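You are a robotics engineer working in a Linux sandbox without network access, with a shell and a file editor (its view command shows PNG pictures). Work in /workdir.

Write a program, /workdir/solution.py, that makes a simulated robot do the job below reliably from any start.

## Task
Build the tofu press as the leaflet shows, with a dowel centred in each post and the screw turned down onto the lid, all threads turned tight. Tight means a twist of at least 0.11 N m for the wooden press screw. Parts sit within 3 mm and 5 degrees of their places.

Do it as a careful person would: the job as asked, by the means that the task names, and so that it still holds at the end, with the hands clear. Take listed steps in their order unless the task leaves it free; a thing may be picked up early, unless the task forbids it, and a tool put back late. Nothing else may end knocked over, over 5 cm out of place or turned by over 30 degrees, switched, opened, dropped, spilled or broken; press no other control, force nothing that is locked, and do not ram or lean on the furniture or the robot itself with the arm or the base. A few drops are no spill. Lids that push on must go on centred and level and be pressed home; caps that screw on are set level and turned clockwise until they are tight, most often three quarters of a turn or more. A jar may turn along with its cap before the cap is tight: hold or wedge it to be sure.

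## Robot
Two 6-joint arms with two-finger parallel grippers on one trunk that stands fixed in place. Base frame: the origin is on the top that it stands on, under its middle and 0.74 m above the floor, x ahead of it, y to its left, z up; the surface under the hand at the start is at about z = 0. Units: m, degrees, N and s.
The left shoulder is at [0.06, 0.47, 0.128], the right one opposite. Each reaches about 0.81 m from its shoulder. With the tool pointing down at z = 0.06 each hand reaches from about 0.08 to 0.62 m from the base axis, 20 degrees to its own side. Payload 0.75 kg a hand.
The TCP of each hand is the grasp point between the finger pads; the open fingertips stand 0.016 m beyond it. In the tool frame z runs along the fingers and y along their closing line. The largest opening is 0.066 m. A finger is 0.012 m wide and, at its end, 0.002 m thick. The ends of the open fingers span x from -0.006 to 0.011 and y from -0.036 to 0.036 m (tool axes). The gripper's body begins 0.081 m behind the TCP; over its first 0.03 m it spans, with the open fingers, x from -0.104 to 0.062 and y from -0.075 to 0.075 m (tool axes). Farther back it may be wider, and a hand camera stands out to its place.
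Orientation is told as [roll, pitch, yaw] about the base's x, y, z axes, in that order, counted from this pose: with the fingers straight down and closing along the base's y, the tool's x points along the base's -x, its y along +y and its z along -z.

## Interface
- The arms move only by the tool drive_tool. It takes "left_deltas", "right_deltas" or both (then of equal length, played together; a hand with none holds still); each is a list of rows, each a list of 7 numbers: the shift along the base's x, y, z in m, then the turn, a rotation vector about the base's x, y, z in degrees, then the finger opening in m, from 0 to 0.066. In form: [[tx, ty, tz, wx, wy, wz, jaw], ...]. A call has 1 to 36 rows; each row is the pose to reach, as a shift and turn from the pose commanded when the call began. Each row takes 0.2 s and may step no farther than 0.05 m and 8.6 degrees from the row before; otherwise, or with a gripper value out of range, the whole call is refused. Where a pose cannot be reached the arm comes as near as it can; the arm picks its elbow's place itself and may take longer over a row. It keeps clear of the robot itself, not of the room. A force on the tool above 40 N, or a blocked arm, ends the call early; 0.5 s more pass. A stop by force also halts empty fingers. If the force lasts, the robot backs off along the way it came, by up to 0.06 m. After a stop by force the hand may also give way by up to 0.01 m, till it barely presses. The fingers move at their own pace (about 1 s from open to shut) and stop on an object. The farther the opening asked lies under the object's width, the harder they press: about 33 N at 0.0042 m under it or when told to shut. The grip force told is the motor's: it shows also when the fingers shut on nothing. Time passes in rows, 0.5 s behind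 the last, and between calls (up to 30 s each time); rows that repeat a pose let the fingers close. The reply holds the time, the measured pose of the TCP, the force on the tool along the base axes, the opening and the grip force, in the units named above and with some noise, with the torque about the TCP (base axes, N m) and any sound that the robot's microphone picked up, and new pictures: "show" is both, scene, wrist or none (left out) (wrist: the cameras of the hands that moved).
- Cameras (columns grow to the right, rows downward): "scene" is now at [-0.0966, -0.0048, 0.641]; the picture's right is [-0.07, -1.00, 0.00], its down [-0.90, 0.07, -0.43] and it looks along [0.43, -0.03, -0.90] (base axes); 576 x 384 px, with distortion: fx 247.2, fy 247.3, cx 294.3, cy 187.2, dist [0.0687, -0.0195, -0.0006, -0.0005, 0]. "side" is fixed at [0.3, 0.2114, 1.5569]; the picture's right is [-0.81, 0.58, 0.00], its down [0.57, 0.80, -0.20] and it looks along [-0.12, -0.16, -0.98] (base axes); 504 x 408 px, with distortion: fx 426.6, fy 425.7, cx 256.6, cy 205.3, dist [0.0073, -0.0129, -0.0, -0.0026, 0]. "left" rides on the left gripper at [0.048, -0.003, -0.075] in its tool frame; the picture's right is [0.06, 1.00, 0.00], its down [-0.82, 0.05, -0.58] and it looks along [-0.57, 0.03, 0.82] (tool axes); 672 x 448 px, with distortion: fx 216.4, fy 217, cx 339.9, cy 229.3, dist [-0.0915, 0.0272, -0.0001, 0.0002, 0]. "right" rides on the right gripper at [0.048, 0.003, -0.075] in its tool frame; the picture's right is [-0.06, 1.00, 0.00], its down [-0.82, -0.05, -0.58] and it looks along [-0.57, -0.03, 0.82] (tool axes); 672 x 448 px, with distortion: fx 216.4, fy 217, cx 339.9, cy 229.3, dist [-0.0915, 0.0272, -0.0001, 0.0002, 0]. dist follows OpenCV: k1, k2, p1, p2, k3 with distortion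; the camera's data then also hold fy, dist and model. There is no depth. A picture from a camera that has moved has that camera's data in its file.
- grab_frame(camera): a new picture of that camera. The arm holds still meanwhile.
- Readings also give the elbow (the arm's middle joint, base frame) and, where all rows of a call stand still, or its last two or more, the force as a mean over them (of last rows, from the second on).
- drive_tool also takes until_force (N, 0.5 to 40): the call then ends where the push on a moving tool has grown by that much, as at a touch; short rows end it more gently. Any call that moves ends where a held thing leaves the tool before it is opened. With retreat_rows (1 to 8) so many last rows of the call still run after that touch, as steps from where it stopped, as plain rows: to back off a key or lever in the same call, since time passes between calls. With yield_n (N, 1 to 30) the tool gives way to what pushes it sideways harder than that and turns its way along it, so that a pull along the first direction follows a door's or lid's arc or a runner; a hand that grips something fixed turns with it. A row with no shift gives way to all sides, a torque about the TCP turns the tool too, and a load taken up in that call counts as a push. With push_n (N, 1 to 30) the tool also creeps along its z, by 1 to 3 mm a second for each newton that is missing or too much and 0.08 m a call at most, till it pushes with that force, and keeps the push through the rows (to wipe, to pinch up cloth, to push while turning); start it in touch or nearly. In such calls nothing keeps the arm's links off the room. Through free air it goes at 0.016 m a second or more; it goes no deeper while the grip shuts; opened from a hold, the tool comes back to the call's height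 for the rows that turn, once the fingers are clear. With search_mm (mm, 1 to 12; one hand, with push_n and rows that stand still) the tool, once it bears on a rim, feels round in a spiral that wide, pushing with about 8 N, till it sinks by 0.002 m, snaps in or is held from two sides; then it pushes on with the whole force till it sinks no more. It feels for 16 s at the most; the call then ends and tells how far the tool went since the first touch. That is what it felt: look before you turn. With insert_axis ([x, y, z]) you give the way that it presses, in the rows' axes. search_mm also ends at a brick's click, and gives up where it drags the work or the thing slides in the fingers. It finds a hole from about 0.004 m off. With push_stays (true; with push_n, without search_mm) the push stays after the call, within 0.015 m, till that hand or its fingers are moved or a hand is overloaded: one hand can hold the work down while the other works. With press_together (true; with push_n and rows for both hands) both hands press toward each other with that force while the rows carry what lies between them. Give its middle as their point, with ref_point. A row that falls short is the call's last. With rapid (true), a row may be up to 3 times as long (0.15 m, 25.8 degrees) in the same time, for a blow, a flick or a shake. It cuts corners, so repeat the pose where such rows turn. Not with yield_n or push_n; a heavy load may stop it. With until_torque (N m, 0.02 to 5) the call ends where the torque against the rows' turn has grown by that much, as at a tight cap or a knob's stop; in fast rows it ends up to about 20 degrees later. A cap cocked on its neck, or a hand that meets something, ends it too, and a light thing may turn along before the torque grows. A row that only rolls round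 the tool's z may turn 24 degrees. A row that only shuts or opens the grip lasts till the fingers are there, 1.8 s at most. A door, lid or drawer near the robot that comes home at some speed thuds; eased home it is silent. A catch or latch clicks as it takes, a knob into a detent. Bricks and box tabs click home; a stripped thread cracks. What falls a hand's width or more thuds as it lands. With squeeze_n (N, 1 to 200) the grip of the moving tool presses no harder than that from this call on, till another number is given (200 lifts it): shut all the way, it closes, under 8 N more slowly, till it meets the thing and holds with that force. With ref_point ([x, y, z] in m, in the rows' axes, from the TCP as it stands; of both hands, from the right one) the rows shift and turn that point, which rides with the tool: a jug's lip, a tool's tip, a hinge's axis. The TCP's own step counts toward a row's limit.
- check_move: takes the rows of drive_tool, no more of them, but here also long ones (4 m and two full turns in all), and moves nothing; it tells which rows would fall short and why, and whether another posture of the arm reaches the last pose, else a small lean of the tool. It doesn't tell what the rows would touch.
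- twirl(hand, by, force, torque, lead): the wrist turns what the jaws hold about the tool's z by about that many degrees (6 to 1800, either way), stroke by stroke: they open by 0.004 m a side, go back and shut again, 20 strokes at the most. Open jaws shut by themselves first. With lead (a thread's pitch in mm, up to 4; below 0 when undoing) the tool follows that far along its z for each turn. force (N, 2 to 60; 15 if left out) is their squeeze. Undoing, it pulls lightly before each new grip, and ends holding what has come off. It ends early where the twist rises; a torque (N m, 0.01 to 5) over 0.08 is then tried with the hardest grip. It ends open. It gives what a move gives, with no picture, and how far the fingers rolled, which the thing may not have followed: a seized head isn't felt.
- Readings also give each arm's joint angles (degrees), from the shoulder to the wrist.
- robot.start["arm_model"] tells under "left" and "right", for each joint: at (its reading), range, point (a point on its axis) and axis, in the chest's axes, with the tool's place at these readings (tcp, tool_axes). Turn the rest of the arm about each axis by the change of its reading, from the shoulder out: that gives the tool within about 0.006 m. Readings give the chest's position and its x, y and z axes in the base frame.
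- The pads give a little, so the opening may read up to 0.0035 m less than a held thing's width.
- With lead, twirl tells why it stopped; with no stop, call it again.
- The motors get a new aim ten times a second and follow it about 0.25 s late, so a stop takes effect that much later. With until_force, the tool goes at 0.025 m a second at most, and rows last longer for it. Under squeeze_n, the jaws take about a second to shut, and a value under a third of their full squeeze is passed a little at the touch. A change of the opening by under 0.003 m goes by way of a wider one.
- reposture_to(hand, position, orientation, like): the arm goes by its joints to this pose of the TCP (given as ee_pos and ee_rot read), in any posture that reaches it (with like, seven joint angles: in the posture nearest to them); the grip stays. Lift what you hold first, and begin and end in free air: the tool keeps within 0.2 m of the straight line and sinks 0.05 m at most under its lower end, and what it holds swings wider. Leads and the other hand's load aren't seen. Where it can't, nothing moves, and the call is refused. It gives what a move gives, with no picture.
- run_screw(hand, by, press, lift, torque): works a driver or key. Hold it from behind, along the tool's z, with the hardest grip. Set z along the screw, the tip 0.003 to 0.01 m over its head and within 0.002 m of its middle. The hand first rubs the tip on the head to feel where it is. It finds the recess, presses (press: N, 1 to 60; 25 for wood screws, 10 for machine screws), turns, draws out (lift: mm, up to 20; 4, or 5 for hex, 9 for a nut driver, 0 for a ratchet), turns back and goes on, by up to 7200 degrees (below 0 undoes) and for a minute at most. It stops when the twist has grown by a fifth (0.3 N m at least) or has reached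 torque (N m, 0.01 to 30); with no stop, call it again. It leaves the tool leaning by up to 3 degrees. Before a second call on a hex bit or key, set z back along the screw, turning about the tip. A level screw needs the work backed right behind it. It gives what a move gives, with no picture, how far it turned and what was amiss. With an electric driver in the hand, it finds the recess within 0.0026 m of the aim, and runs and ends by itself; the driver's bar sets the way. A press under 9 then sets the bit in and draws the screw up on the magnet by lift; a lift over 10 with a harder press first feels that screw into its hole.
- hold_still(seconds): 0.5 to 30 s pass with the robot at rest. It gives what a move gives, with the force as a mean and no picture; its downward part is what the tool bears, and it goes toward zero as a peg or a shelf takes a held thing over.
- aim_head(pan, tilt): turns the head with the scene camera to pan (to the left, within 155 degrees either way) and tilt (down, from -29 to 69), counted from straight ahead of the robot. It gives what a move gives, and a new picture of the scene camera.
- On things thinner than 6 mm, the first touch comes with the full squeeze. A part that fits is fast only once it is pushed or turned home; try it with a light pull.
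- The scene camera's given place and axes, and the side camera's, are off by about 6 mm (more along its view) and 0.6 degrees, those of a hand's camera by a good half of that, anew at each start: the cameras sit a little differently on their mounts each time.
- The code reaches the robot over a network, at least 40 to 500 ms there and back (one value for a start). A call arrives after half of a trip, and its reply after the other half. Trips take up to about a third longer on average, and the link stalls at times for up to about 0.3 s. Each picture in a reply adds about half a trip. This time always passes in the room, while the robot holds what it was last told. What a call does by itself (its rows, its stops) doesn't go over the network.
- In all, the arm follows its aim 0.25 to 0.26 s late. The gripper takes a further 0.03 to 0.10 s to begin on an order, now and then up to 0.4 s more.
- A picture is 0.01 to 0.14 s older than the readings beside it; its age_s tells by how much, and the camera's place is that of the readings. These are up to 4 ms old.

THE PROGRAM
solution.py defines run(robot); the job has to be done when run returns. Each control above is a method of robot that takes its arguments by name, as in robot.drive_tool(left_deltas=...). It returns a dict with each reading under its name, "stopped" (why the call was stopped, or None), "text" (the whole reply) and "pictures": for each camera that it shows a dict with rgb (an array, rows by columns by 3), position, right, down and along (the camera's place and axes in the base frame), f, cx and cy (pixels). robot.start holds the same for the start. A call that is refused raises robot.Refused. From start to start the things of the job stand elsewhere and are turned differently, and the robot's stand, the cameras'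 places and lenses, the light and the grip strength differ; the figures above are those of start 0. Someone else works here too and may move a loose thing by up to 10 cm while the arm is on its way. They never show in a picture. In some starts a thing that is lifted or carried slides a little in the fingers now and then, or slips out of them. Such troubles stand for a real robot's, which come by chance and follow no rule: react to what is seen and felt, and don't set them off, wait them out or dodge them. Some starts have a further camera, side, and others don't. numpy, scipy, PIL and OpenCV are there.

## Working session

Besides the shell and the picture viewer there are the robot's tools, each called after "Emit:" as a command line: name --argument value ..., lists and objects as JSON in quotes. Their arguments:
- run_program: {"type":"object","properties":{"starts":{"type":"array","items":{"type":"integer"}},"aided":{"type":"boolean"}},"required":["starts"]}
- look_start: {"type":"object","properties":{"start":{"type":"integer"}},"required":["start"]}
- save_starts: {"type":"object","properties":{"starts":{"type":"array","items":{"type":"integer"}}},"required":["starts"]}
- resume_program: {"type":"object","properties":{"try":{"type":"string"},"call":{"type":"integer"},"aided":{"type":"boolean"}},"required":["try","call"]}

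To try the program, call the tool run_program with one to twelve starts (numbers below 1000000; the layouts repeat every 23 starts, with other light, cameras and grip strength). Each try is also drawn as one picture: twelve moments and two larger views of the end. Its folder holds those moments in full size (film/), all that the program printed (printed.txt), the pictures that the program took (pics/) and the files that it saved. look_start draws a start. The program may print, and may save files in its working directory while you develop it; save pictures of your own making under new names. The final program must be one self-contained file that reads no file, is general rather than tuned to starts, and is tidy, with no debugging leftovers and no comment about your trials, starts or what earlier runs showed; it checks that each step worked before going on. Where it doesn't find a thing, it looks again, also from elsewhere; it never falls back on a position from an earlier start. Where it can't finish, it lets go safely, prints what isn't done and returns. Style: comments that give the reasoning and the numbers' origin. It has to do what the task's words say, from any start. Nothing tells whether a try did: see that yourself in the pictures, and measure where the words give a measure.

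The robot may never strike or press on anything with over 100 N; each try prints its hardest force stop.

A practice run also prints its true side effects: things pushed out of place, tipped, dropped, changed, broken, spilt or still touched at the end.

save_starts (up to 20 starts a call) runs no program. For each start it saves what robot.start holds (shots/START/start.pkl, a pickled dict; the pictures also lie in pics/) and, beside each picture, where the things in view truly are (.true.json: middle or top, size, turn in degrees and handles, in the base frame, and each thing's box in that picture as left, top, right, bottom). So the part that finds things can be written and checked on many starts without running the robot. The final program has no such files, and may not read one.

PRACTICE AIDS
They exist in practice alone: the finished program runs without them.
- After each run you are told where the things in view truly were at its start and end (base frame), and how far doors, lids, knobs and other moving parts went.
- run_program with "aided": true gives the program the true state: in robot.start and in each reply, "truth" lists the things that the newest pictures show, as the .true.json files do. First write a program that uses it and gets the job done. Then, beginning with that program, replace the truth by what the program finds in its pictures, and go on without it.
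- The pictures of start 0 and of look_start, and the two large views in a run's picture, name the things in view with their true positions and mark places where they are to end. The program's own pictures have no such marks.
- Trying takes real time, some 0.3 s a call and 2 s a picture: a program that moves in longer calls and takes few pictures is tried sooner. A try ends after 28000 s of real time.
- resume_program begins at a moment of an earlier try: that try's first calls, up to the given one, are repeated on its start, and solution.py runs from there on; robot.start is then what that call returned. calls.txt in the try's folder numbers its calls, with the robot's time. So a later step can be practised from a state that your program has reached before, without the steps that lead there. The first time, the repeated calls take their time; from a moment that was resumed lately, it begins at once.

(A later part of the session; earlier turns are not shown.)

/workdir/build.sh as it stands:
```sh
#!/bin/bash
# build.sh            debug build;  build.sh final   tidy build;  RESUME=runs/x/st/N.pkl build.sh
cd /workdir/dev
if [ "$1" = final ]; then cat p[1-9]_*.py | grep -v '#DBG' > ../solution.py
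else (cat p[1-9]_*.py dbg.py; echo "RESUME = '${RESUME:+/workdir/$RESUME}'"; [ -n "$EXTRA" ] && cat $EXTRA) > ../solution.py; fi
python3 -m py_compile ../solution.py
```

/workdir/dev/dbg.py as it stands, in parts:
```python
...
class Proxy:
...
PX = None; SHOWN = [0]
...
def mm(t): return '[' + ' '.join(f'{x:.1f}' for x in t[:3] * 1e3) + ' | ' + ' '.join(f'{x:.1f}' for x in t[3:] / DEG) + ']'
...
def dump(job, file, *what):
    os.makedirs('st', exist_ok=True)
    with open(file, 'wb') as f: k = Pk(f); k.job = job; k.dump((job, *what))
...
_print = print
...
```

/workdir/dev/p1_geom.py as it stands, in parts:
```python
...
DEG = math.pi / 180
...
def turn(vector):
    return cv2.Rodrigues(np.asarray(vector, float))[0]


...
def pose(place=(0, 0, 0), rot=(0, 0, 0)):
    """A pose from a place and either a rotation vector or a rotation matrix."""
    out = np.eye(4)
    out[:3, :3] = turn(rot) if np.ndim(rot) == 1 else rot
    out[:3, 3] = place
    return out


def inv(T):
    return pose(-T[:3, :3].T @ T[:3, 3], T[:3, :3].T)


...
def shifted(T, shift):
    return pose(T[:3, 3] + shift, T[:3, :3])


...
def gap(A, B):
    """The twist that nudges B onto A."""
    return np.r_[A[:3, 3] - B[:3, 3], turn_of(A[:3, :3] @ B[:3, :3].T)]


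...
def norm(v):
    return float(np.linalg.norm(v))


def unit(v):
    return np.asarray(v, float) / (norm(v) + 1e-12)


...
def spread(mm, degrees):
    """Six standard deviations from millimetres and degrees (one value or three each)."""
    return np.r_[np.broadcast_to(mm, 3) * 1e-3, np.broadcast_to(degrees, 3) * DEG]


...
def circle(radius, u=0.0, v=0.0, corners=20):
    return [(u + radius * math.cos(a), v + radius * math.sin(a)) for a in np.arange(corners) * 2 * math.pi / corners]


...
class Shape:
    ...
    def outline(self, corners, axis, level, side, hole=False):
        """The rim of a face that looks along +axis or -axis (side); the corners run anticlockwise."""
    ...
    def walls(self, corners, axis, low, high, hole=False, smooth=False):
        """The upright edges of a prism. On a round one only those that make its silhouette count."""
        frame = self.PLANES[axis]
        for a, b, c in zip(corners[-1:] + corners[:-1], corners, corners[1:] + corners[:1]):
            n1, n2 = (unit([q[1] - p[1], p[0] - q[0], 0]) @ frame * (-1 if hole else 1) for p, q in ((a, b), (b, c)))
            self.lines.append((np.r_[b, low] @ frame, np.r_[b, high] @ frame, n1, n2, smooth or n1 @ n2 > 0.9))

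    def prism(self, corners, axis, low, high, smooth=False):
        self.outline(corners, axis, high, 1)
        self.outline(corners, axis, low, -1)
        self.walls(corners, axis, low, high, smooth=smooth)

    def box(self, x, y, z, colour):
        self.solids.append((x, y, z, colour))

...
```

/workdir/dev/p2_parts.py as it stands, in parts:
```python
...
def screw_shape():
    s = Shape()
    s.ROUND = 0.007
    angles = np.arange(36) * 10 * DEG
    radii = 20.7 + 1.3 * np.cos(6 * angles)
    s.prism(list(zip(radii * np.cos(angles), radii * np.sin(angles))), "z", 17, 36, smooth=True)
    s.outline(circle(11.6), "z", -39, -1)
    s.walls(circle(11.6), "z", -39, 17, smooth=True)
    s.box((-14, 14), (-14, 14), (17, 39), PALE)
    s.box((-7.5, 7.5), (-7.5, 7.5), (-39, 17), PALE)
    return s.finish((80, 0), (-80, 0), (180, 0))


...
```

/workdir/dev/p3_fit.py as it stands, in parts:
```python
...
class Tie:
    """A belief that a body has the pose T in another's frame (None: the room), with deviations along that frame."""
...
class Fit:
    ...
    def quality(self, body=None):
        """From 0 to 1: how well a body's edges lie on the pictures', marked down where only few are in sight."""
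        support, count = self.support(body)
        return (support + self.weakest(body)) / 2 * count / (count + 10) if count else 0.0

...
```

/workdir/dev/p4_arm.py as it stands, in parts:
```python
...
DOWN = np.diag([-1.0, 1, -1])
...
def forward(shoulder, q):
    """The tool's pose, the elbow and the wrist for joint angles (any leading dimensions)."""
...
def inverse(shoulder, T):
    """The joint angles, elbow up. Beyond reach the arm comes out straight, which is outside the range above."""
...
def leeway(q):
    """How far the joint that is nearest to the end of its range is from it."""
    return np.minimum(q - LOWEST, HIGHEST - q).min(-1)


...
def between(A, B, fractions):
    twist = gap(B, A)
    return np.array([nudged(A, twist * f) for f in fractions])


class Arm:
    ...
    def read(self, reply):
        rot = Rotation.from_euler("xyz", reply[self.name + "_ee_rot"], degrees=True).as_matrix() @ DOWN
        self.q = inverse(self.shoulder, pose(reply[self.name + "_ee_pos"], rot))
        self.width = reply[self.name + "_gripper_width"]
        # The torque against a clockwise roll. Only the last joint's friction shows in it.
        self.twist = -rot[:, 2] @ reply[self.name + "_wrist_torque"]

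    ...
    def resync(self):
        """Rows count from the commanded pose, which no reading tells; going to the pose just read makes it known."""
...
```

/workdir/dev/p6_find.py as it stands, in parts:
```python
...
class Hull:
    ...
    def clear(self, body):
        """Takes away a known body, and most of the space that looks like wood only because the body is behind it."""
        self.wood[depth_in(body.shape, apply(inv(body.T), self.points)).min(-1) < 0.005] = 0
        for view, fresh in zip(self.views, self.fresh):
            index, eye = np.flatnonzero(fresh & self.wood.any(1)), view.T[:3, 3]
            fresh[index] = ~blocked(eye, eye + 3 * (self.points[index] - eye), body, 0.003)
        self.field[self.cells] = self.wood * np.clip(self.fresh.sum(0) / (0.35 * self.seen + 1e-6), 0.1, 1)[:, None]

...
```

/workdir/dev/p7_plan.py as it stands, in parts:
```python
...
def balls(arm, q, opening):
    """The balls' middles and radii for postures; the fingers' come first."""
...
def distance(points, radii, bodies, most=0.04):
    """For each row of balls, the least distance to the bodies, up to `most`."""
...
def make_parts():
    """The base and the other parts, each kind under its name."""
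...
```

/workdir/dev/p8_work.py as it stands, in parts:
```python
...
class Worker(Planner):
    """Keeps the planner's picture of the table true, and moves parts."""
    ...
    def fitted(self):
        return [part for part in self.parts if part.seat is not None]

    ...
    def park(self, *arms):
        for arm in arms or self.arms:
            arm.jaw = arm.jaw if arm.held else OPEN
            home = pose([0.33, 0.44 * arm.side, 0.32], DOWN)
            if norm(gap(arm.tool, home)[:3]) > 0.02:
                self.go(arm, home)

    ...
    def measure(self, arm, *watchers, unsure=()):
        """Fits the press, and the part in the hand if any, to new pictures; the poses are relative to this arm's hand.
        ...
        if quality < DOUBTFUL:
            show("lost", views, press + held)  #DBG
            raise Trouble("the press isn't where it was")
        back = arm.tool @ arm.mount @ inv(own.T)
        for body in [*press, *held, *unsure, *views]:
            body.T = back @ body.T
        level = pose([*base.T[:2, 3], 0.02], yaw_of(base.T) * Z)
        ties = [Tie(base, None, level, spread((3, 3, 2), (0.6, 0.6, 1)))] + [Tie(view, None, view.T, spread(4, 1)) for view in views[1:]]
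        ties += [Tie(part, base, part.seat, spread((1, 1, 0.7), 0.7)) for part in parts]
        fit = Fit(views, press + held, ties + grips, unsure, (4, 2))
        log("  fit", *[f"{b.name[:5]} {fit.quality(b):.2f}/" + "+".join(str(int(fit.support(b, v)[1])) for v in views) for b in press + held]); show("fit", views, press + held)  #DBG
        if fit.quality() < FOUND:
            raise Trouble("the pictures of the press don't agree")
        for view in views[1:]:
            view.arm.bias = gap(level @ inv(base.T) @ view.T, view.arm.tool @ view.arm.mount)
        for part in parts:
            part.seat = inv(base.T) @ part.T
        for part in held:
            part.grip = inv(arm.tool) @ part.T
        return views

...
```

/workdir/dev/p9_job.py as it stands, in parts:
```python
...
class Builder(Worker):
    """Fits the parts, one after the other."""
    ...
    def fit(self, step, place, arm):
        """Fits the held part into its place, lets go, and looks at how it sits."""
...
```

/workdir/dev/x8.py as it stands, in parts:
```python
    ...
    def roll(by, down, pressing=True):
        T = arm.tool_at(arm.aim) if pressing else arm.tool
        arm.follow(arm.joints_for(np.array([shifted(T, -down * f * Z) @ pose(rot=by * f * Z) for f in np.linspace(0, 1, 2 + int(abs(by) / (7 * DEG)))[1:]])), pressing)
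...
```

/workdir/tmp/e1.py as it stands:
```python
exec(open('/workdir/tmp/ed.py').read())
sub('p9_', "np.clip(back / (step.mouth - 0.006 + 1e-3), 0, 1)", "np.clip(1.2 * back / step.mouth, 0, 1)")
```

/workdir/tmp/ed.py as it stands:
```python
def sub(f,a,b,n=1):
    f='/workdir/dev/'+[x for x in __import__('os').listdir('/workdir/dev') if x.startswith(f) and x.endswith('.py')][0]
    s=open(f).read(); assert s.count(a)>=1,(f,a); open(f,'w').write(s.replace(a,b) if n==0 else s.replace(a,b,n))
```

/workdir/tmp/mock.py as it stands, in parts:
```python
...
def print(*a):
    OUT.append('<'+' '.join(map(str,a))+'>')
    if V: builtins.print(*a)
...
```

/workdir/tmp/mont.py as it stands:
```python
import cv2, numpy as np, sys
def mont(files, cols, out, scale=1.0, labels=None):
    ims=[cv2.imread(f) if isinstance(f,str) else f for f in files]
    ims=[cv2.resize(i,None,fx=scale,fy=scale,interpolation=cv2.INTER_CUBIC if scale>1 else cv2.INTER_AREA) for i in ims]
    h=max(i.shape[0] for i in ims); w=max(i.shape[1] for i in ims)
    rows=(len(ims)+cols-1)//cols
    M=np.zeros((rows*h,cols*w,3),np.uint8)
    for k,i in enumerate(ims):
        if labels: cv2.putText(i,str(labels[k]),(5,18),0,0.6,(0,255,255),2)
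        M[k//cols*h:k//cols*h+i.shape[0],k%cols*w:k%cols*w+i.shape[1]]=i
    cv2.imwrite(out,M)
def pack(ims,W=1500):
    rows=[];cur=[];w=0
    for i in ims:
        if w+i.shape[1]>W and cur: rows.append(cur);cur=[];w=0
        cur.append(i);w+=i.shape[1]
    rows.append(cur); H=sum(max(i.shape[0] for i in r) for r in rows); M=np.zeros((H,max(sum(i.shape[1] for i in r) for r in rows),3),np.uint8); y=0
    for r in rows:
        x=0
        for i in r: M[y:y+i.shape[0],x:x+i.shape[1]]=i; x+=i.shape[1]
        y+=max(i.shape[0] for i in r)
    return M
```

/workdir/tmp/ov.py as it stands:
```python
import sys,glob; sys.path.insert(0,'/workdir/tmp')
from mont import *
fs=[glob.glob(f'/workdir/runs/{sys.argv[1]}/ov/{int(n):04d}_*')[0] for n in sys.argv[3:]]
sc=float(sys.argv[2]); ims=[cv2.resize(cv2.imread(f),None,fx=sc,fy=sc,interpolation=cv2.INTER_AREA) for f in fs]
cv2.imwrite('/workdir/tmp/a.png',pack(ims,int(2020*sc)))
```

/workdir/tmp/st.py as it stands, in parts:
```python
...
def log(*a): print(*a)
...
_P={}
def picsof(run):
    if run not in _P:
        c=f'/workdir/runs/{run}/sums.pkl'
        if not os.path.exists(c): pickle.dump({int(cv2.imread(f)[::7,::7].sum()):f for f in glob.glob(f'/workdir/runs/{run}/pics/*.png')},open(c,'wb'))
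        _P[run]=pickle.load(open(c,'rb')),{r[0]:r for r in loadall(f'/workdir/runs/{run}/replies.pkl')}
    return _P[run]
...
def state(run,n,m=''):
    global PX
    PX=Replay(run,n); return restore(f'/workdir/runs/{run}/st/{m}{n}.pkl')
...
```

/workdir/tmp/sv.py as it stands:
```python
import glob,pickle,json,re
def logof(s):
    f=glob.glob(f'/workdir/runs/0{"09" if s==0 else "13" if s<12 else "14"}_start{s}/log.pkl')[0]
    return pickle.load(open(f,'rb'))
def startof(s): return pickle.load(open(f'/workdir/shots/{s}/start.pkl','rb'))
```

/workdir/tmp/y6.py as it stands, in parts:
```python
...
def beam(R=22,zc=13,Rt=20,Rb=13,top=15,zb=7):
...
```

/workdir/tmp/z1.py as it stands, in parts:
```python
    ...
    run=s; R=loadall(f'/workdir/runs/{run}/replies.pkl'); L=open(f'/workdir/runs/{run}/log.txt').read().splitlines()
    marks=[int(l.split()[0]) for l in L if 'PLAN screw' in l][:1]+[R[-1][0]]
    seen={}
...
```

```bash
cd /workdir; cat > tmp/z10.py <<'EOF'
exec(open('/workdir/tmp/st.py').read())
for s in (25,33,24):
    run=f'025_start{s}'; L=open(f'/workdir/runs/{run}/log.txt').read().splitlines()
    ns=sorted(int(os.path.basename(f)[1:-4]) for f in glob.glob(f'/workdir/runs/{run}/st/m*.pkl'))
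    n0=[int(l.split()[0]) for l in L if 'PLAN beam' in l][0]
    for n in [n for n in ns if n>n0][::6][:11]:
        J=state(run,n,'m')[0]
        print(s,n,' '.join(p.name[:2]+mm(gap(inv(p.place)@p.seat,np.eye(4))) for p in J.fitted() if p.name in('post','lid','beam')))
EOF
timeout 550 python3 tmp/z10.py 2>&1 | tail -40 | cut -c1-250
```

```text
25 426 li[0.4 -0.5 -0.6 | 0.7 -0.7 -1.0] po[1.6 -0.6 -0.4 | -0.0 -0.1 -0.1] po[-0.3 -0.2 -0.5 | -0.1 0.0 0.0]
25 452 li[-1.0 0.0 -0.4 | -0.7 -0.4 0.6] po[1.3 0.5 -1.0 | -0.3 -0.0 -2.0] po[-2.2 0.7 -2.1 | -0.0 -0.3 0.3]
25 478 li[-0.4 0.2 -0.3 | -0.6 -0.0 0.1] po[1.1 0.2 -0.7 | 0.6 -0.1 -3.5] po[-0.9 0.4 -1.2 | 0.2 -0.0 0.3] be[0.6 -0.8 -1.1 | 0.1 0.1 -0.1]
25 500 li[-0.2 -0.3 0.0 | 0.1 0.0 -1.1] po[7.8 0.8 -0.6 | 1.0 -1.2 -1.1] po[0.9 -0.8 -1.6 | 0.3 1.3 0.2] be[-1.5 0.5 -0.9 | -0.3 0.1 -0.7]
25 521 li[0.1 0.2 -0.4 | 0.1 -0.1 -0.3] po[7.1 1.9 -2.7 | 0.7 -3.1 -0.5] po[-0.3 -0.6 -0.7 | 0.5 -0.1 0.1] be[-0.2 1.1 -1.0 | 0.3 -0.0 -0.4]
25 542 li[0.2 0.1 -0.4 | 0.4 -0.2 -0.3] po[7.0 1.7 -2.7 | 0.9 -3.0 -0.5] po[-0.5 -0.6 -0.3 | 0.2 -0.3 0.4] be[-0.2 0.8 -0.7 | 0.8 0.1 -0.3]
25 572 li[-0.2 -0.1 -1.0 | 0.3 -0.6 -0.3] po[7.1 0.9 -2.9 | 0.7 -2.2 -0.6] po[1.6 0.4 -0.2 | -0.8 -0.1 1.0] be[-0.4 -0.9 -0.9 | 0.9 0.0 0.1]
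25 682 li[0.2 -0.2 -0.0 | -0.9 0.1 0.0] po[6.6 -1.4 -3.0 | -0.7 -1.5 -0.4] po[1.0 -0.2 -0.8 | 0.2 -0.4 -0.1] be[-0.1 0.1 -0.6 | 0.4 0.2 0.1]
25 704 li[-1.0 -0.5 -0.9 | 0.2 -0.0 -0.5] po[0.7 1.0 -0.7 | -0.1 -0.3 -0.7] po[3.6 -0.9 -0.8 | 0.1 -0.2 0.8] be[-0.5 0.3 -0.2 | 0.9 -0.1 0.3]
25 726 li[-1.7 -0.3 -0.9 | 0.3 -0.3 -0.4] po[0.3 0.9 -0.6 | 0.1 -0.3 -0.4] po[3.7 -0.6 -1.7 | -0.4 -0.7 0.5] be[-0.3 0.3 -0.9 | 0.3 -0.1 0.5]
25 749 li[-0.2 -0.1 -0.6 | 0.2 -0.7 -1.2] po[0.2 -0.1 -0.8 | 0.5 -0.4 -0.0] po[1.3 0.3 -1.4 | -0.4 0.7 1.2] be[-0.2 -0.1 -1.0 | 0.1 0.2 0.3]
33 394 li[0.8 0.7 -0.6 | 0.8 -0.6 -0.1] po[1.3 -0.5 -0.6 | 0.1 -0.5 0.5] po[-0.2 -0.2 -0.6 | -0.3 0.1 0.2]
33 417 li[-0.3 1.1 -0.6 | -0.3 -0.7 0.9] po[0.4 0.1 -0.8 | 0.3 -0.4 -1.2] po[-1.4 0.8 -2.1 | 0.2 -0.1 0.3]
33 444 li[0.1 1.6 -0.7 | -0.3 -0.0 -0.3] po[0.5 0.7 -0.2 | -0.2 -0.1 -3.5] po[-0.5 0.3 -1.4 | 0.4 -0.0 0.1] be[0.2 -0.2 -1.0 | 0.1 -0.2 0.0]
33 465 li[0.8 1.4 -0.5 | -0.2 -0.0 0.0] po[3.2 1.3 -0.2 | -0.6 0.5 -0.6] po[0.0 0.4 -0.4 | 1.0 0.1 0.3] be[2.4 -0.7 -1.4 | -0.7 0.4 0.2]
33 487 li[0.6 1.2 -0.2 | -0.1 -0.1 -0.1] po[2.4 1.0 -2.7 | -0.0 -0.4 -0.4] po[0.4 -1.0 -0.8 | 0.2 -0.3 0.7] be[1.6 -1.3 -1.2 | -0.5 0.2 -0.2]
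33 510 li[0.0 0.9 -0.2 | -0.2 -0.1 -0.3] po[2.5 0.4 -2.7 | 0.1 0.0 -0.6] po[1.0 -0.7 -0.7 | -0.5 -0.0 0.8] be[1.2 -0.7 -1.0 | -0.9 -0.0 -0.3]
33 536 li[-0.7 1.2 -0.9 | 0.3 -0.0 -0.3] po[0.2 0.8 -1.6 | -0.5 -0.2 -0.5] po[1.0 -1.1 -1.1 | -0.1 -0.6 0.5] be[1.2 -1.9 -1.3 | -0.2 0.1 0.1]
33 557 li[-0.4 0.7 0.8 | 0.7 -0.1 -0.4] po[0.2 0.9 -1.1 | 0.1 -0.2 -0.4] po[1.1 -0.6 -1.1 | -0.8 -0.5 0.0] be[1.6 -1.0 -1.0 | 1.2 0.2 0.1]
33 580 li[0.5 1.7 0.6 | 0.7 0.7 -1.0] po[0.1 -0.0 -1.4 | 0.2 0.3 0.3] po[0.6 0.4 -1.0 | -0.7 0.1 -0.2] be[0.8 0.9 -1.1 | -0.1 -0.1 -0.3]
24 520 li[0.2 -1.2 -0.4 | -0.7 0.7 0.2] po[-1.3 -0.4 -0.4 | 1.5 -2.1 -0.3] po[0.3 -1.1 -0.3 | -0.6 -0.0 0.0]
24 542 li[1.1 -1.8 -0.0 | 0.2 0.3 -0.4] po[-0.6 -1.1 -0.8 | 0.5 -1.3 -2.8] po[-1.9 -0.0 -1.7 | 0.0 -0.4 -0.1]
24 568 li[0.5 -1.4 -0.1 | 1.0 0.0 -0.2] po[-0.4 -0.3 -0.8 | -0.3 -1.0 -3.8] po[-0.7 -0.5 -1.3 | 0.2 0.2 0.4] be[-0.0 -0.9 -0.8 | 0.0 0.1 -0.1]
24 593 li[-0.6 -1.5 -0.4 | 0.4 -0.0 -1.1] po[-0.9 -0.9 -0.0 | 0.4 -1.0 -0.4] po[-0.3 -1.0 -0.4 | 0.4 0.1 -0.4] be[-0.2 -1.5 -0.1 | 0.3 -0.1 -0.4]
24 618 li[-0.7 -1.7 -0.5 | 0.1 0.1 -0.8] po[0.1 -0.6 -2.0 | 0.2 -0.3 -0.2] po[0.1 -1.1 -0.3 | 1.0 -0.3 0.0] be[1.0 -2.1 -0.9 | -0.1 -0.3 -0.4]
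24 643 li[-0.5 -1.3 -0.8 | -0.1 0.3 -0.8] po[-0.3 -0.4 -1.8 | -0.1 -0.7 -0.5] po[0.7 -0.7 -0.1 | -0.3 -0.2 0.5] be[0.6 -0.9 -0.8 | -0.7 -0.2 -0.2]
24 666 li[0.6 -1.6 -0.8 | 0.8 -0.2 0.1] po[-0.7 -1.8 -0.8 | 0.1 0.1 0.7] po[0.9 -1.4 0.3 | 1.4 -0.5 0.0] be[0.5 -2.2 -0.9 | 0.4 0.0 0.0]
24 689 li[0.6 -1.8 -0.7 | 0.5 -0.3 0.0] po[-0.5 -0.3 -1.2 | 0.6 -0.1 0.9] po[1.1 -1.7 0.6 | 0.5 -0.3 -0.2] be[0.6 -1.1 -1.2 | 1.0 0.2 0.1]
24 712 li[0.8 -0.5 -1.6 | 0.6 0.3 -0.5] po[-0.5 0.4 -0.7 | -0.3 0.2 0.8] po[0.7 -0.2 0.6 | 0.1 -0.1 -0.5] be[0.9 -0.2 -1.0 | -0.2 0.2 -0.2]
24 800 li[0.7 -0.9 -0.6 | -0.2 0.7 -0.1] po[-0.9 0.4 -0.9 | -0.6 -0.2 0.2] po[0.4 -0.4 -1.2 | -0.3 0.1 0.4] be[0.5 -0.1 -1.0 | -1.1 -0.4 -0.3]
```

```bash
cd /workdir; cat > tmp/z10.py <<'EOF'
exec(open('/workdir/tmp/st.py').read())
run='025_start25'
ns=sorted(int(os.path.basename(f)[1:-4]) for f in glob.glob(f'/workdir/runs/{run}/st/m*.pkl'))
for n in [n for n in ns if 476<n<512]:
        J=state(run,n,'m')[0]
        print(n,' '.join(p.name[:2]+mm(gap(inv(p.place)@p.seat,np.eye(4))) for p in J.fitted() if p.name in('post','beam')))
EOF
timeout 550 python3 tmp/z10.py 2>&1 | tail -40 | cut -c1-250; ls runs/025_start25/ov | awk '$1>"0478" && $1<"0503"' | tr '\n' ' '; python3 tmp/ov.py 025_start25 0.75 492
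```

```text
478 po[1.1 0.2 -0.7 | 0.6 -0.1 -3.5] po[-0.9 0.4 -1.2 | 0.2 -0.0 0.3] be[0.6 -0.8 -1.1 | 0.1 0.1 -0.1]
481 po[1.1 0.2 -0.7 | 0.6 -0.1 -3.5] po[-0.9 0.4 -1.2 | 0.2 -0.0 0.3] be[0.6 -0.8 -1.1 | 0.1 0.1 -0.1]
484 po[1.9 0.4 -0.7 | 1.0 -0.3 -2.7] po[-0.2 -0.4 -0.7 | 0.1 -0.1 0.4] be[-0.8 -1.0 -2.6 | 0.3 0.6 -0.5]
489 po[3.0 0.7 -0.7 | 1.0 -0.5 -2.0] po[-0.2 -0.7 -0.6 | 0.3 -0.1 0.4] be[-1.0 -0.7 -2.9 | 0.3 0.8 -0.6]
492 po[4.3 1.1 -0.7 | 0.9 -0.8 -1.3] po[-0.2 -0.4 -0.7 | 0.2 -0.0 0.2] be[-0.9 -0.7 -2.5 | 0.4 0.5 -0.4]
495 po[6.3 1.0 -0.6 | 1.0 -1.1 -1.1] po[0.6 -0.4 -1.3 | -0.0 0.9 0.2] be[-1.1 -0.3 -1.4 | 0.4 0.2 -0.2]
500 po[7.8 0.8 -0.6 | 1.0 -1.2 -1.1] po[0.9 -0.8 -1.6 | 0.3 1.3 0.2] be[-1.5 0.5 -0.9 | -0.3 0.1 -0.7]
505 po[8.6 1.2 -1.5 | 0.7 -2.2 -1.2] po[1.0 -0.1 -1.3 | -0.1 2.5 -0.1] be[-0.5 0.1 -1.3 | 0.6 -0.1 -0.4]
507 po[7.8 2.1 -2.0 | 0.8 -2.6 -0.9] po[0.4 -0.1 -1.3 | -0.0 2.0 -0.1] be[0.3 1.0 -1.4 | 0.1 -0.1 -0.5]
509 po[6.9 2.3 -2.7 | 0.7 -3.1 -0.7] po[-0.2 -0.9 -1.5 | 0.2 0.1 -0.4] be[0.3 1.6 -1.5 | -0.3 -0.0 -0.5]
0479_grip.jpg 0483_fit.jpg 0486_fit.jpg 0491_fit.jpg 0494_fit.jpg 0497_fit.jpg 0502_fit.jpg 0502_seat.jpg Traceback (most recent call last):
  File "/workdir/tmp/ov.py", line 3, in <module>
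    fs=[glob.glob(f'/workdir/runs/{sys.argv[1]}/ov/{int(n):04d}_*')[0] for n in sys.argv[3:]]
        ~~~~~~~~~~~~~~~~~~~~~~~~~~~~~~~~~~~~~~~~~~~~~~~~~~~~~~~~~~~^^^
IndexError: list index out of range
```

```bash
cd /workdir; python3 tmp/ov.py 025_start25 0.9 497; sed -i 's/^if __name__.*//' tmp/z10.py; grep -E "^(483|486|491|494|497) " runs/025_start25/log.txt | grep "fit base" | sed 's/.*lid/lid/' | cut -c1-150
```

```text
lid 0.66/10+27 post 0.47/15+13 post 0.74/43+69 beam 0.86/3+267 dowel 0.74/40+37
lid 0.74/23+25 post 0.53/19+15 post 0.71/41+69 beam 0.84/2+264 dowel 0.78/40+36
lid 0.73/49+27 post 0.54/25+15 post 0.67/30+70 beam 0.74/35+262 dowel 0.78/32+22
lid 0.74/61+20 post 0.52/24+13 post 0.69/19+67 beam 0.81/75+263 dowel 0.74/24+16
lid 0.72/60+24 post 0.51/22+14 post 0.69/21+37 beam 0.83/91+259 dowel 0.70/21+22
```

View /workdir/tmp/a.png

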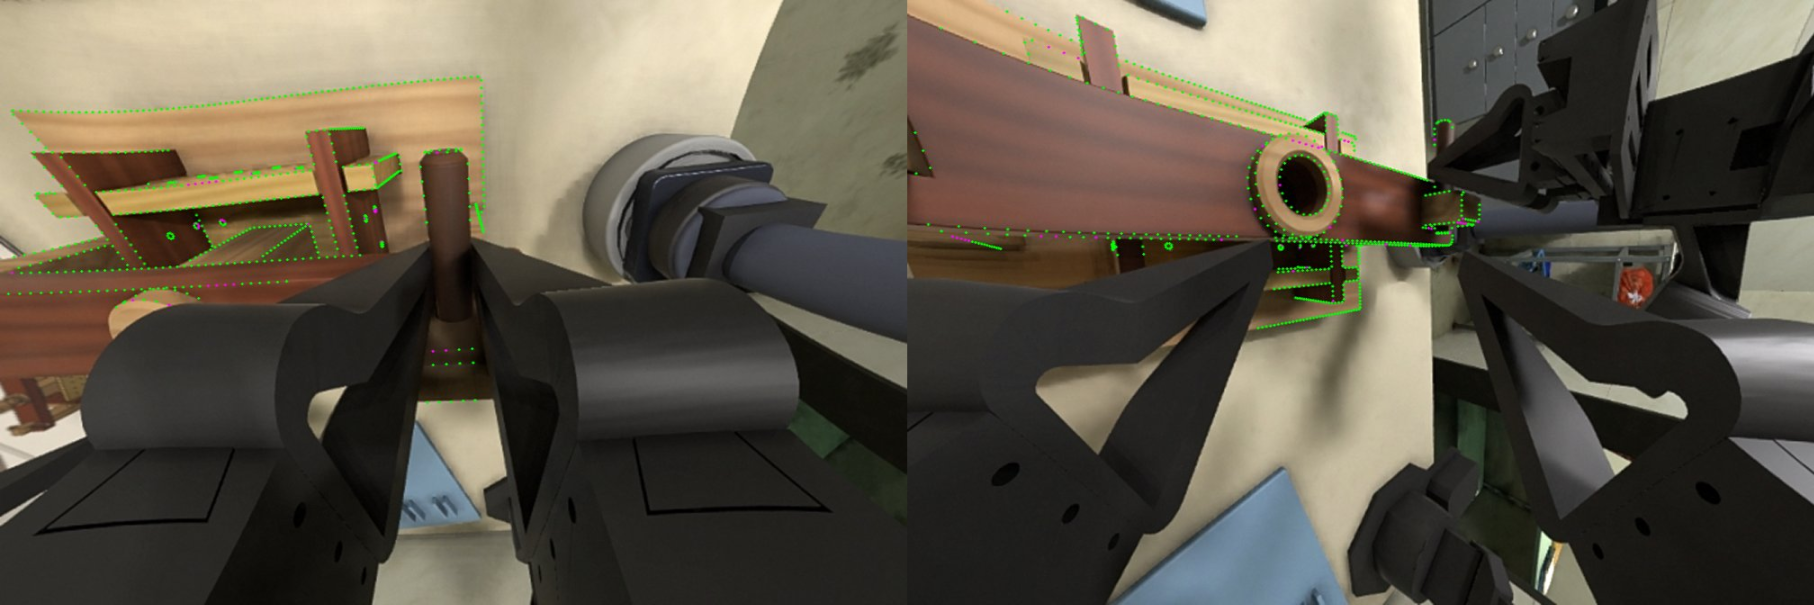

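```bash
cd /workdir; cp -r dev dev_bak_025; python3 - <<'EOF'
exec(open('/workdir/tmp/ed.py').read())
sub('p1_','''    def box(self, x, y, z, colour):''','''    def bevel(self, corners, low, high, scale):
        """A bevel along z up to a smaller top. Its lower rim is too blunt to show, but in the silhouette."""
        for a, b in zip(corners, np.roll(corners, -1, 0)):
            out = unit([b[1] - a[1], a[0] - b[0], 0])
            slope = unit(out * (high - low) + Z * (1 - scale) * norm(a))
            self.lines += [(np.r_[a, low], np.r_[b, low], out, slope, True),
                           (np.r_[a * scale, high], np.r_[b * scale, high], Z, slope, False)]

    def box(self, x, y, z, colour):''')
sub('p2_','''    angles = np.arange(36) * 10 * DEG
    radii = 20.7 + 1.3 * np.cos(6 * angles)
    s.prism(list(zip(radii * np.cos(angles), radii * np.sin(angles))), "z", 17, 36, smooth=True)
    s.outline(circle(11.6), "z", -39, -1)
    s.walls(circle(11.6), "z", -39, 17, smooth=True)
''','''    knob = [corner * (20.7 + 1.3 * math.cos(k * math.pi / 4)) for k, corner in enumerate(np.array(circle(1, corners=48)))]
    s.outline(knob, "z", 16.7, -1)
    s.walls([corner for corner in knob if norm(corner) > 21], "z", 16.7, 34.3, smooth=True)
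    s.bevel(knob, 34.3, 39, 0.84)
    s.outline(circle(11.2), "z", -39, -1)
    s.walls(circle(11.2), "z", -39, 17, smooth=True)
''')
sub('p8_','''        ties += [Tie(part, base, part.seat, spread((1, 1, 0.7), 0.7)) for part in parts]
''','''        ties += [Tie(part, base, part.seat, spread((1, 1, 0.7), 0.7)) for part in parts]
        if VAR & 1: ties += [Tie(part, base, part.place, spread((1.5, 1.5, 1.5), 1.5)) for part in parts if part.name != "screw" and norm(gap(part.seat, part.place)[:3]) < 0.004]
        if VAR & 4: ties += [Tie(part, beam, inv(beam.place) @ part.place, spread((1, 0.8, 1), 1.5)) for part in parts for beam in parts if part.name == "post" and beam.name == "beam"]
''')
sub('p8_','''        for part in parts:
            part.seat = inv(base.T) @ part.T
''','''        for part in parts:
            if not VAR & 2 or fit.quality(part) > 0.62:
                part.seat = inv(base.T) @ part.T
            part.T = base.T @ part.seat
''')
EOF
./build.sh; cat > tmp/z11.py <<'EOF'
exec(open('/workdir/tmp/st.py').read())
def log(*a): pass
def show(*a): pass
_mp=make_parts(); make_parts=lambda:(_mp[0],dict(_mp[1]))
VARS=[int(x) for x in sys.argv[1].split(',')]; E={}
for s in sys.argv[2:]:
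    run=f'025_start{s}'; L=open(f'/workdir/runs/{run}/log.txt').read().splitlines(); S,R=picsof(run)
    ns=sorted(int(os.path.basename(f)[1:-4]) for f in glob.glob(f'/workdir/runs/{run}/st/m*.pkl'))
    n0=[int(l.split()[0]) for l in L if 'PLAN beam' in l][0]; n1=[int(l.split()[0]) for l in L if 'PLAN screw' in l][-1]+110
    chain={v:{} for v in VARS}
    for n in [n for n in ns if n0<n<n1]:
        for VAR in VARS:
            J,name,a=state(run,n,'m'); os.chdir('/workdir/tmp')
            if name!='measure': break
            uns=[]
            if os.path.exists(f'/workdir/runs/{run}/st/i{n}.pkl'): Ji,_,ai=state(run,n,'i'); uns=[J.parts[Ji.parts.index(ai[0])]]; PX.n=n
            for k,p in enumerate(J.parts):
                if p.seat is None or p in uns: chain[VAR].pop(k,None)
                elif k in chain[VAR]: p.seat=chain[VAR][k]
            try: Worker.measure(J,*a,unsure=uns)
            except Trouble as t: print(s,n,VAR,t); continue
            tr=sum((R[m][3].get('truth') or [] for m in range(n+1,PX.n+1)),[]); b=[t for t in tr if 'base' in t['name']]
            for k,p in enumerate(J.parts):
                if p.seat is None or p in uns: continue
                chain[VAR][k]=p.seat
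                c=[x for x in tr if x['name'].split()[-1]==p.name.split()[-1] and p.name.split()[0] in x['name']]
                if c and b:
                    e=min((((J.base.T@p.seat)[:3,3]-J.base.T[:3,3])-(np.array(x['centre'])-b[0]['centre']) for x in c),key=norm)*1e3
                    if norm(e)<15: E.setdefault((p.name,VAR),[]).append(e)
    _P.clear()
for k,e in sorted(E.items()):
    if k[0] in('post','beam','dowel','lid'): print(k,len(e),'rms',np.sqrt(np.mean(np.square(e),0)),'max',np.abs(e).max(0))
EOF
(timeout 570 python3 tmp/z11.py 0,1,2,7 25 2>&1 | tail -22 | cut -c1-200 > tmp/o1.txt) & timeout 570 python3 tmp/z11.py 0,1,2,7 24 2>&1 | tail -22 | cut -c1-200 > tmp/o2.txt; wait; paste tmp/o1.txt tmp/o2.txt
```

```text
('beam', 0) 34 rms [0.91 0.58 1.04] max [1.62 1.1  2.69]	('beam', 0) 23 rms [0.7  1.23 0.72] max [1.38 2.89 1.4 ]
('beam', 1) 34 rms [1.   0.54 0.74] max [1.84 1.02 1.96]	('beam', 1) 23 rms [0.68 1.2  0.54] max [1.29 2.86 1.09]
('beam', 2) 34 rms [0.98 0.63 1.1 ] max [1.64 1.36 2.75]	('beam', 2) 23 rms [0.7  1.23 0.7 ] max [1.38 2.9  1.42]
('beam', 7) 34 rms [0.82 0.55 0.64] max [1.61 1.04 1.62]	('beam', 7) 23 rms [0.6  1.18 0.5 ] max [1.01 2.74 0.95]
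('dowel', 0) 17 rms [0.69 1.45 0.45] max [1.35 2.84 0.89]	('dowel', 0) 15 rms [0.56 1.63 0.57] max [1.22 2.26 0.75]
('dowel', 1) 17 rms [0.44 1.39 0.69] max [0.93 2.68 1.17]	('dowel', 1) 15 rms [0.96 1.42 1.2 ] max [1.67 2.22 1.72]
('dowel', 2) 17 rms [0.68 1.92 0.53] max [1.47 3.56 1.15]	('dowel', 2) 15 rms [0.59 1.91 0.55] max [1.29 2.73 0.94]
('dowel', 7) 17 rms [0.41 1.46 0.21] max [0.96 2.34 0.51]	('dowel', 7) 15 rms [0.61 2.   0.56] max [1.47 2.61 0.89]
('lid', 0) 40 rms [0.68 0.44 1.09] max [1.44 1.01 2.22]	('lid', 0) 29 rms [0.39 0.69 1.15] max [0.75 1.37 2.28]
('lid', 1) 40 rms [0.61 0.44 0.82] max [1.28 0.94 1.6 ]	('lid', 1) 29 rms [0.23 0.52 0.85] max [0.49 0.99 1.56]
('lid', 2) 40 rms [0.68 0.39 1.14] max [1.63 1.14 2.23]	('lid', 2) 29 rms [0.43 0.68 1.18] max [0.77 1.19 2.28]
('lid', 7) 40 rms [0.66 0.41 0.81] max [1.28 0.89 1.24]	('lid', 7) 29 rms [0.22 0.54 0.87] max [0.49 0.98 1.62]
('post', 0) 80 rms [3.11 1.53 1.28] max [7.22 3.32 2.77]	('post', 0) 58 rms [0.94 1.08 1.12] max [3.02 2.54 1.8 ]
('post', 1) 80 rms [0.86 1.13 0.96] max [2.51 2.43 2.53]	('post', 1) 58 rms [0.81 0.94 0.95] max [2.69 2.37 1.65]
('post', 2) 80 rms [5.36 1.83 1.12] max [8.95 3.83 2.41]	('post', 2) 58 rms [0.93 0.78 1.03] max [3.02 1.55 1.8 ]
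('post', 7) 80 rms [0.84 1.27 0.87] max [2.51 3.21 1.92]	('post', 7) 58 rms [0.81 0.88 0.89] max [2.68 1.81 1.59]
```

```bash
cd /workdir; python3 - <<'EOF'
exec(open('/workdir/tmp/ed.py').read())
import re
s=open('/workdir/dev/p8_work.py').read()
s=''.join(l for l in s.splitlines(True) if 'VAR & 4' not in l and 'VAR & 1' not in l)
s=s.replace('''            if not VAR & 2 or fit.quality(part) > 0.62:
                part.seat = inv(base.T) @ part.T
            part.T = base.T @ part.seat
''','''            part.seat = inv(base.T) @ part.T
''').replace('''        ties += [Tie(part, base, part.seat, spread((1, 1, 0.7), 0.7)) for part in parts]
''','''        ties += [Tie(part, base, part.seat, spread((1, 1, 0.7), 0.7)) for part in parts]
        # A part that is home has little play. Without this, poor views of it would add up their errors.
        ties += [Tie(part, base, part.place, spread(1.5, 1.5)) for part in parts
                 if part.name not in ("dowel", "screw") and norm(gap(part.seat, part.place)[:3]) < 0.004]
''')
open('/workdir/dev/p8_work.py','w').write(s)
EOF
cat > dev/x10.py <<'EOF'
def run(robot):
    global PX
    PX = Proxy(robot); J = Builder(PX); rng = np.random.default_rng(0); out = []
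    for a in J.arms: a.resync()
    J.park()
    for a in J.arms:
        n = 0
        while n < 220:
            ang = rng.uniform(-100, 60) * DEG * a.side; r = rng.uniform(0.09, 0.2)
            R = turn(rng.normal(size=3) * (1, 1, 0) * 14 * DEG) @ turn(rng.uniform(-math.pi, math.pi) * Z) @ DOWN
            T = pose([0.06 + r * math.cos(ang), 0.47 * a.side + r * math.sin(ang), rng.uniform(0.02, 0.09)], R)
            A = shifted(T, 0.13 * np.array([math.cos(ang), math.sin(ang), 0]) * 0.6 + 0.06 * Z)
            q = inverse(a.shoulder, np.array([A, T])); S = forward(a.shoulder, a.command)[0]
            path = inverse(a.shoulder, between(S, A, np.linspace(0, 1, 20)))
            if leeway(q).min() < 0 or leeway(path).min() < 0 or np.abs(np.diff(path, axis=0)).max() > 0.5 or np.abs(q[0] - q[1]).max() > 1: continue
            m, rad = balls(a, q[1:], 0.03); c = distance(m[:, :22], rad[:22], J.fixtures, 0.1)[0]
            if not -0.015 < c < 0.04: continue
            n += 1
            rows = [[*(gap(P, S) / [1, 1, 1, DEG, DEG, DEG]).tolist(), 0.03] for P in (A, T)]
            try: t = robot.check_move(**{a.name + '_deltas': rows})['text']
            except robot.Refused as e: t = 'REFUSED ' + str(e)
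            out.append((a.name, A, T, c, t))
    pickle.dump(out, open('chk.pkl', 'wb')); _print(out[0][-1][:400], out[1][-1][:400])
EOF
EXTRA=x10.py ./build.sh
```

```text
(no output)
```

Emit:
run_program --starts '[26]'

```text
start 26: the program ran to its end; ended at 103 s after 444 calls; force stops 0; side effects: none; picture: runs/026_start26/film.png
truly, at the start (base frame, m): tofu press base middle [0.199, -0.027, 0.02], turned 5.0 degrees; long mould side middle [0.45, 0.437, 0.04], turned -90.0 degrees; short mould side middle [0.326, 0.448, 0.038], turned -90.0 degrees; press post middle [0.336, -0.421, 0.092], turned 103.0 degrees; beam dowel middle [0.354, -0.249, 0.024], turned -89.0 degrees; long mould side middle [0.39, 0.437, 0.04], turned -90.0 degrees; short mould side middle [0.266, 0.448, 0.038], turned -90.0 degrees; press post middle [0.349, -0.363, 0.092], turned 12.0 degrees; beam dowel middle [0.355, -0.319, 0.024], turned -89.0 degrees; mould lid middle [0.21, 0.218, 0.044], turned -44.0 degrees; press beam middle [0.27, -0.351, 0.033], turned -89.0 degrees; wooden press screw middle [0.162, -0.348, 0.039], turned 177.0 degrees; blue draining board middle [0.355, 0.382, 0.011], turned -90.0 degrees; blue draining board middle [0.37, -0.349, 0.018], turned -89.0 degrees; tofu press leaflet middle [0.629, 0.049, 0.133], turned -91.0 degrees
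truly, at the end (base frame, m): tofu press base middle [0.199, -0.027, 0.02], turned 5.0 degrees; long mould side middle [0.45, 0.437, 0.04], turned -90.0 degrees; short mould side middle [0.326, 0.448, 0.038], turned -90.0 degrees; press post middle [0.336, -0.421, 0.092], turned 103.0 degrees; beam dowel middle [0.354, -0.249, 0.024], turned -89.0 degrees; long mould side middle [0.39, 0.437, 0.04], turned -90.0 degrees; short mould side middle [0.266, 0.448, 0.038], turned -90.0 degrees; press post middle [0.349, -0.363, 0.092], turned 12.0 degrees; beam dowel middle [0.355, -0.319, 0.024], turned -89.0 degrees; mould lid middle [0.21, 0.218, 0.044], turned -44.0 degrees; press beam middle [0.27, -0.351, 0.033], turned -89.0 degrees; wooden press screw middle [0.162, -0.348, 0.039], turned 177.0 degrees; blue draining board middle [0.355, 0.382, 0.011], turned -90.0 degrees; blue draining board middle [0.37, -0.349, 0.018], turned -89.0 degrees
left hand would fall short: row 2 (row 2: the arm would meet the robot's body; short by 0.029 m and 0.0 degrees; no clear posture reaches the last pose from here) left hand would fall short: row 2 (row 2: the arm would meet the robot's body; short by 0.062 m and 0.0 degrees; no clear posture reaches the last pose from here)
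```

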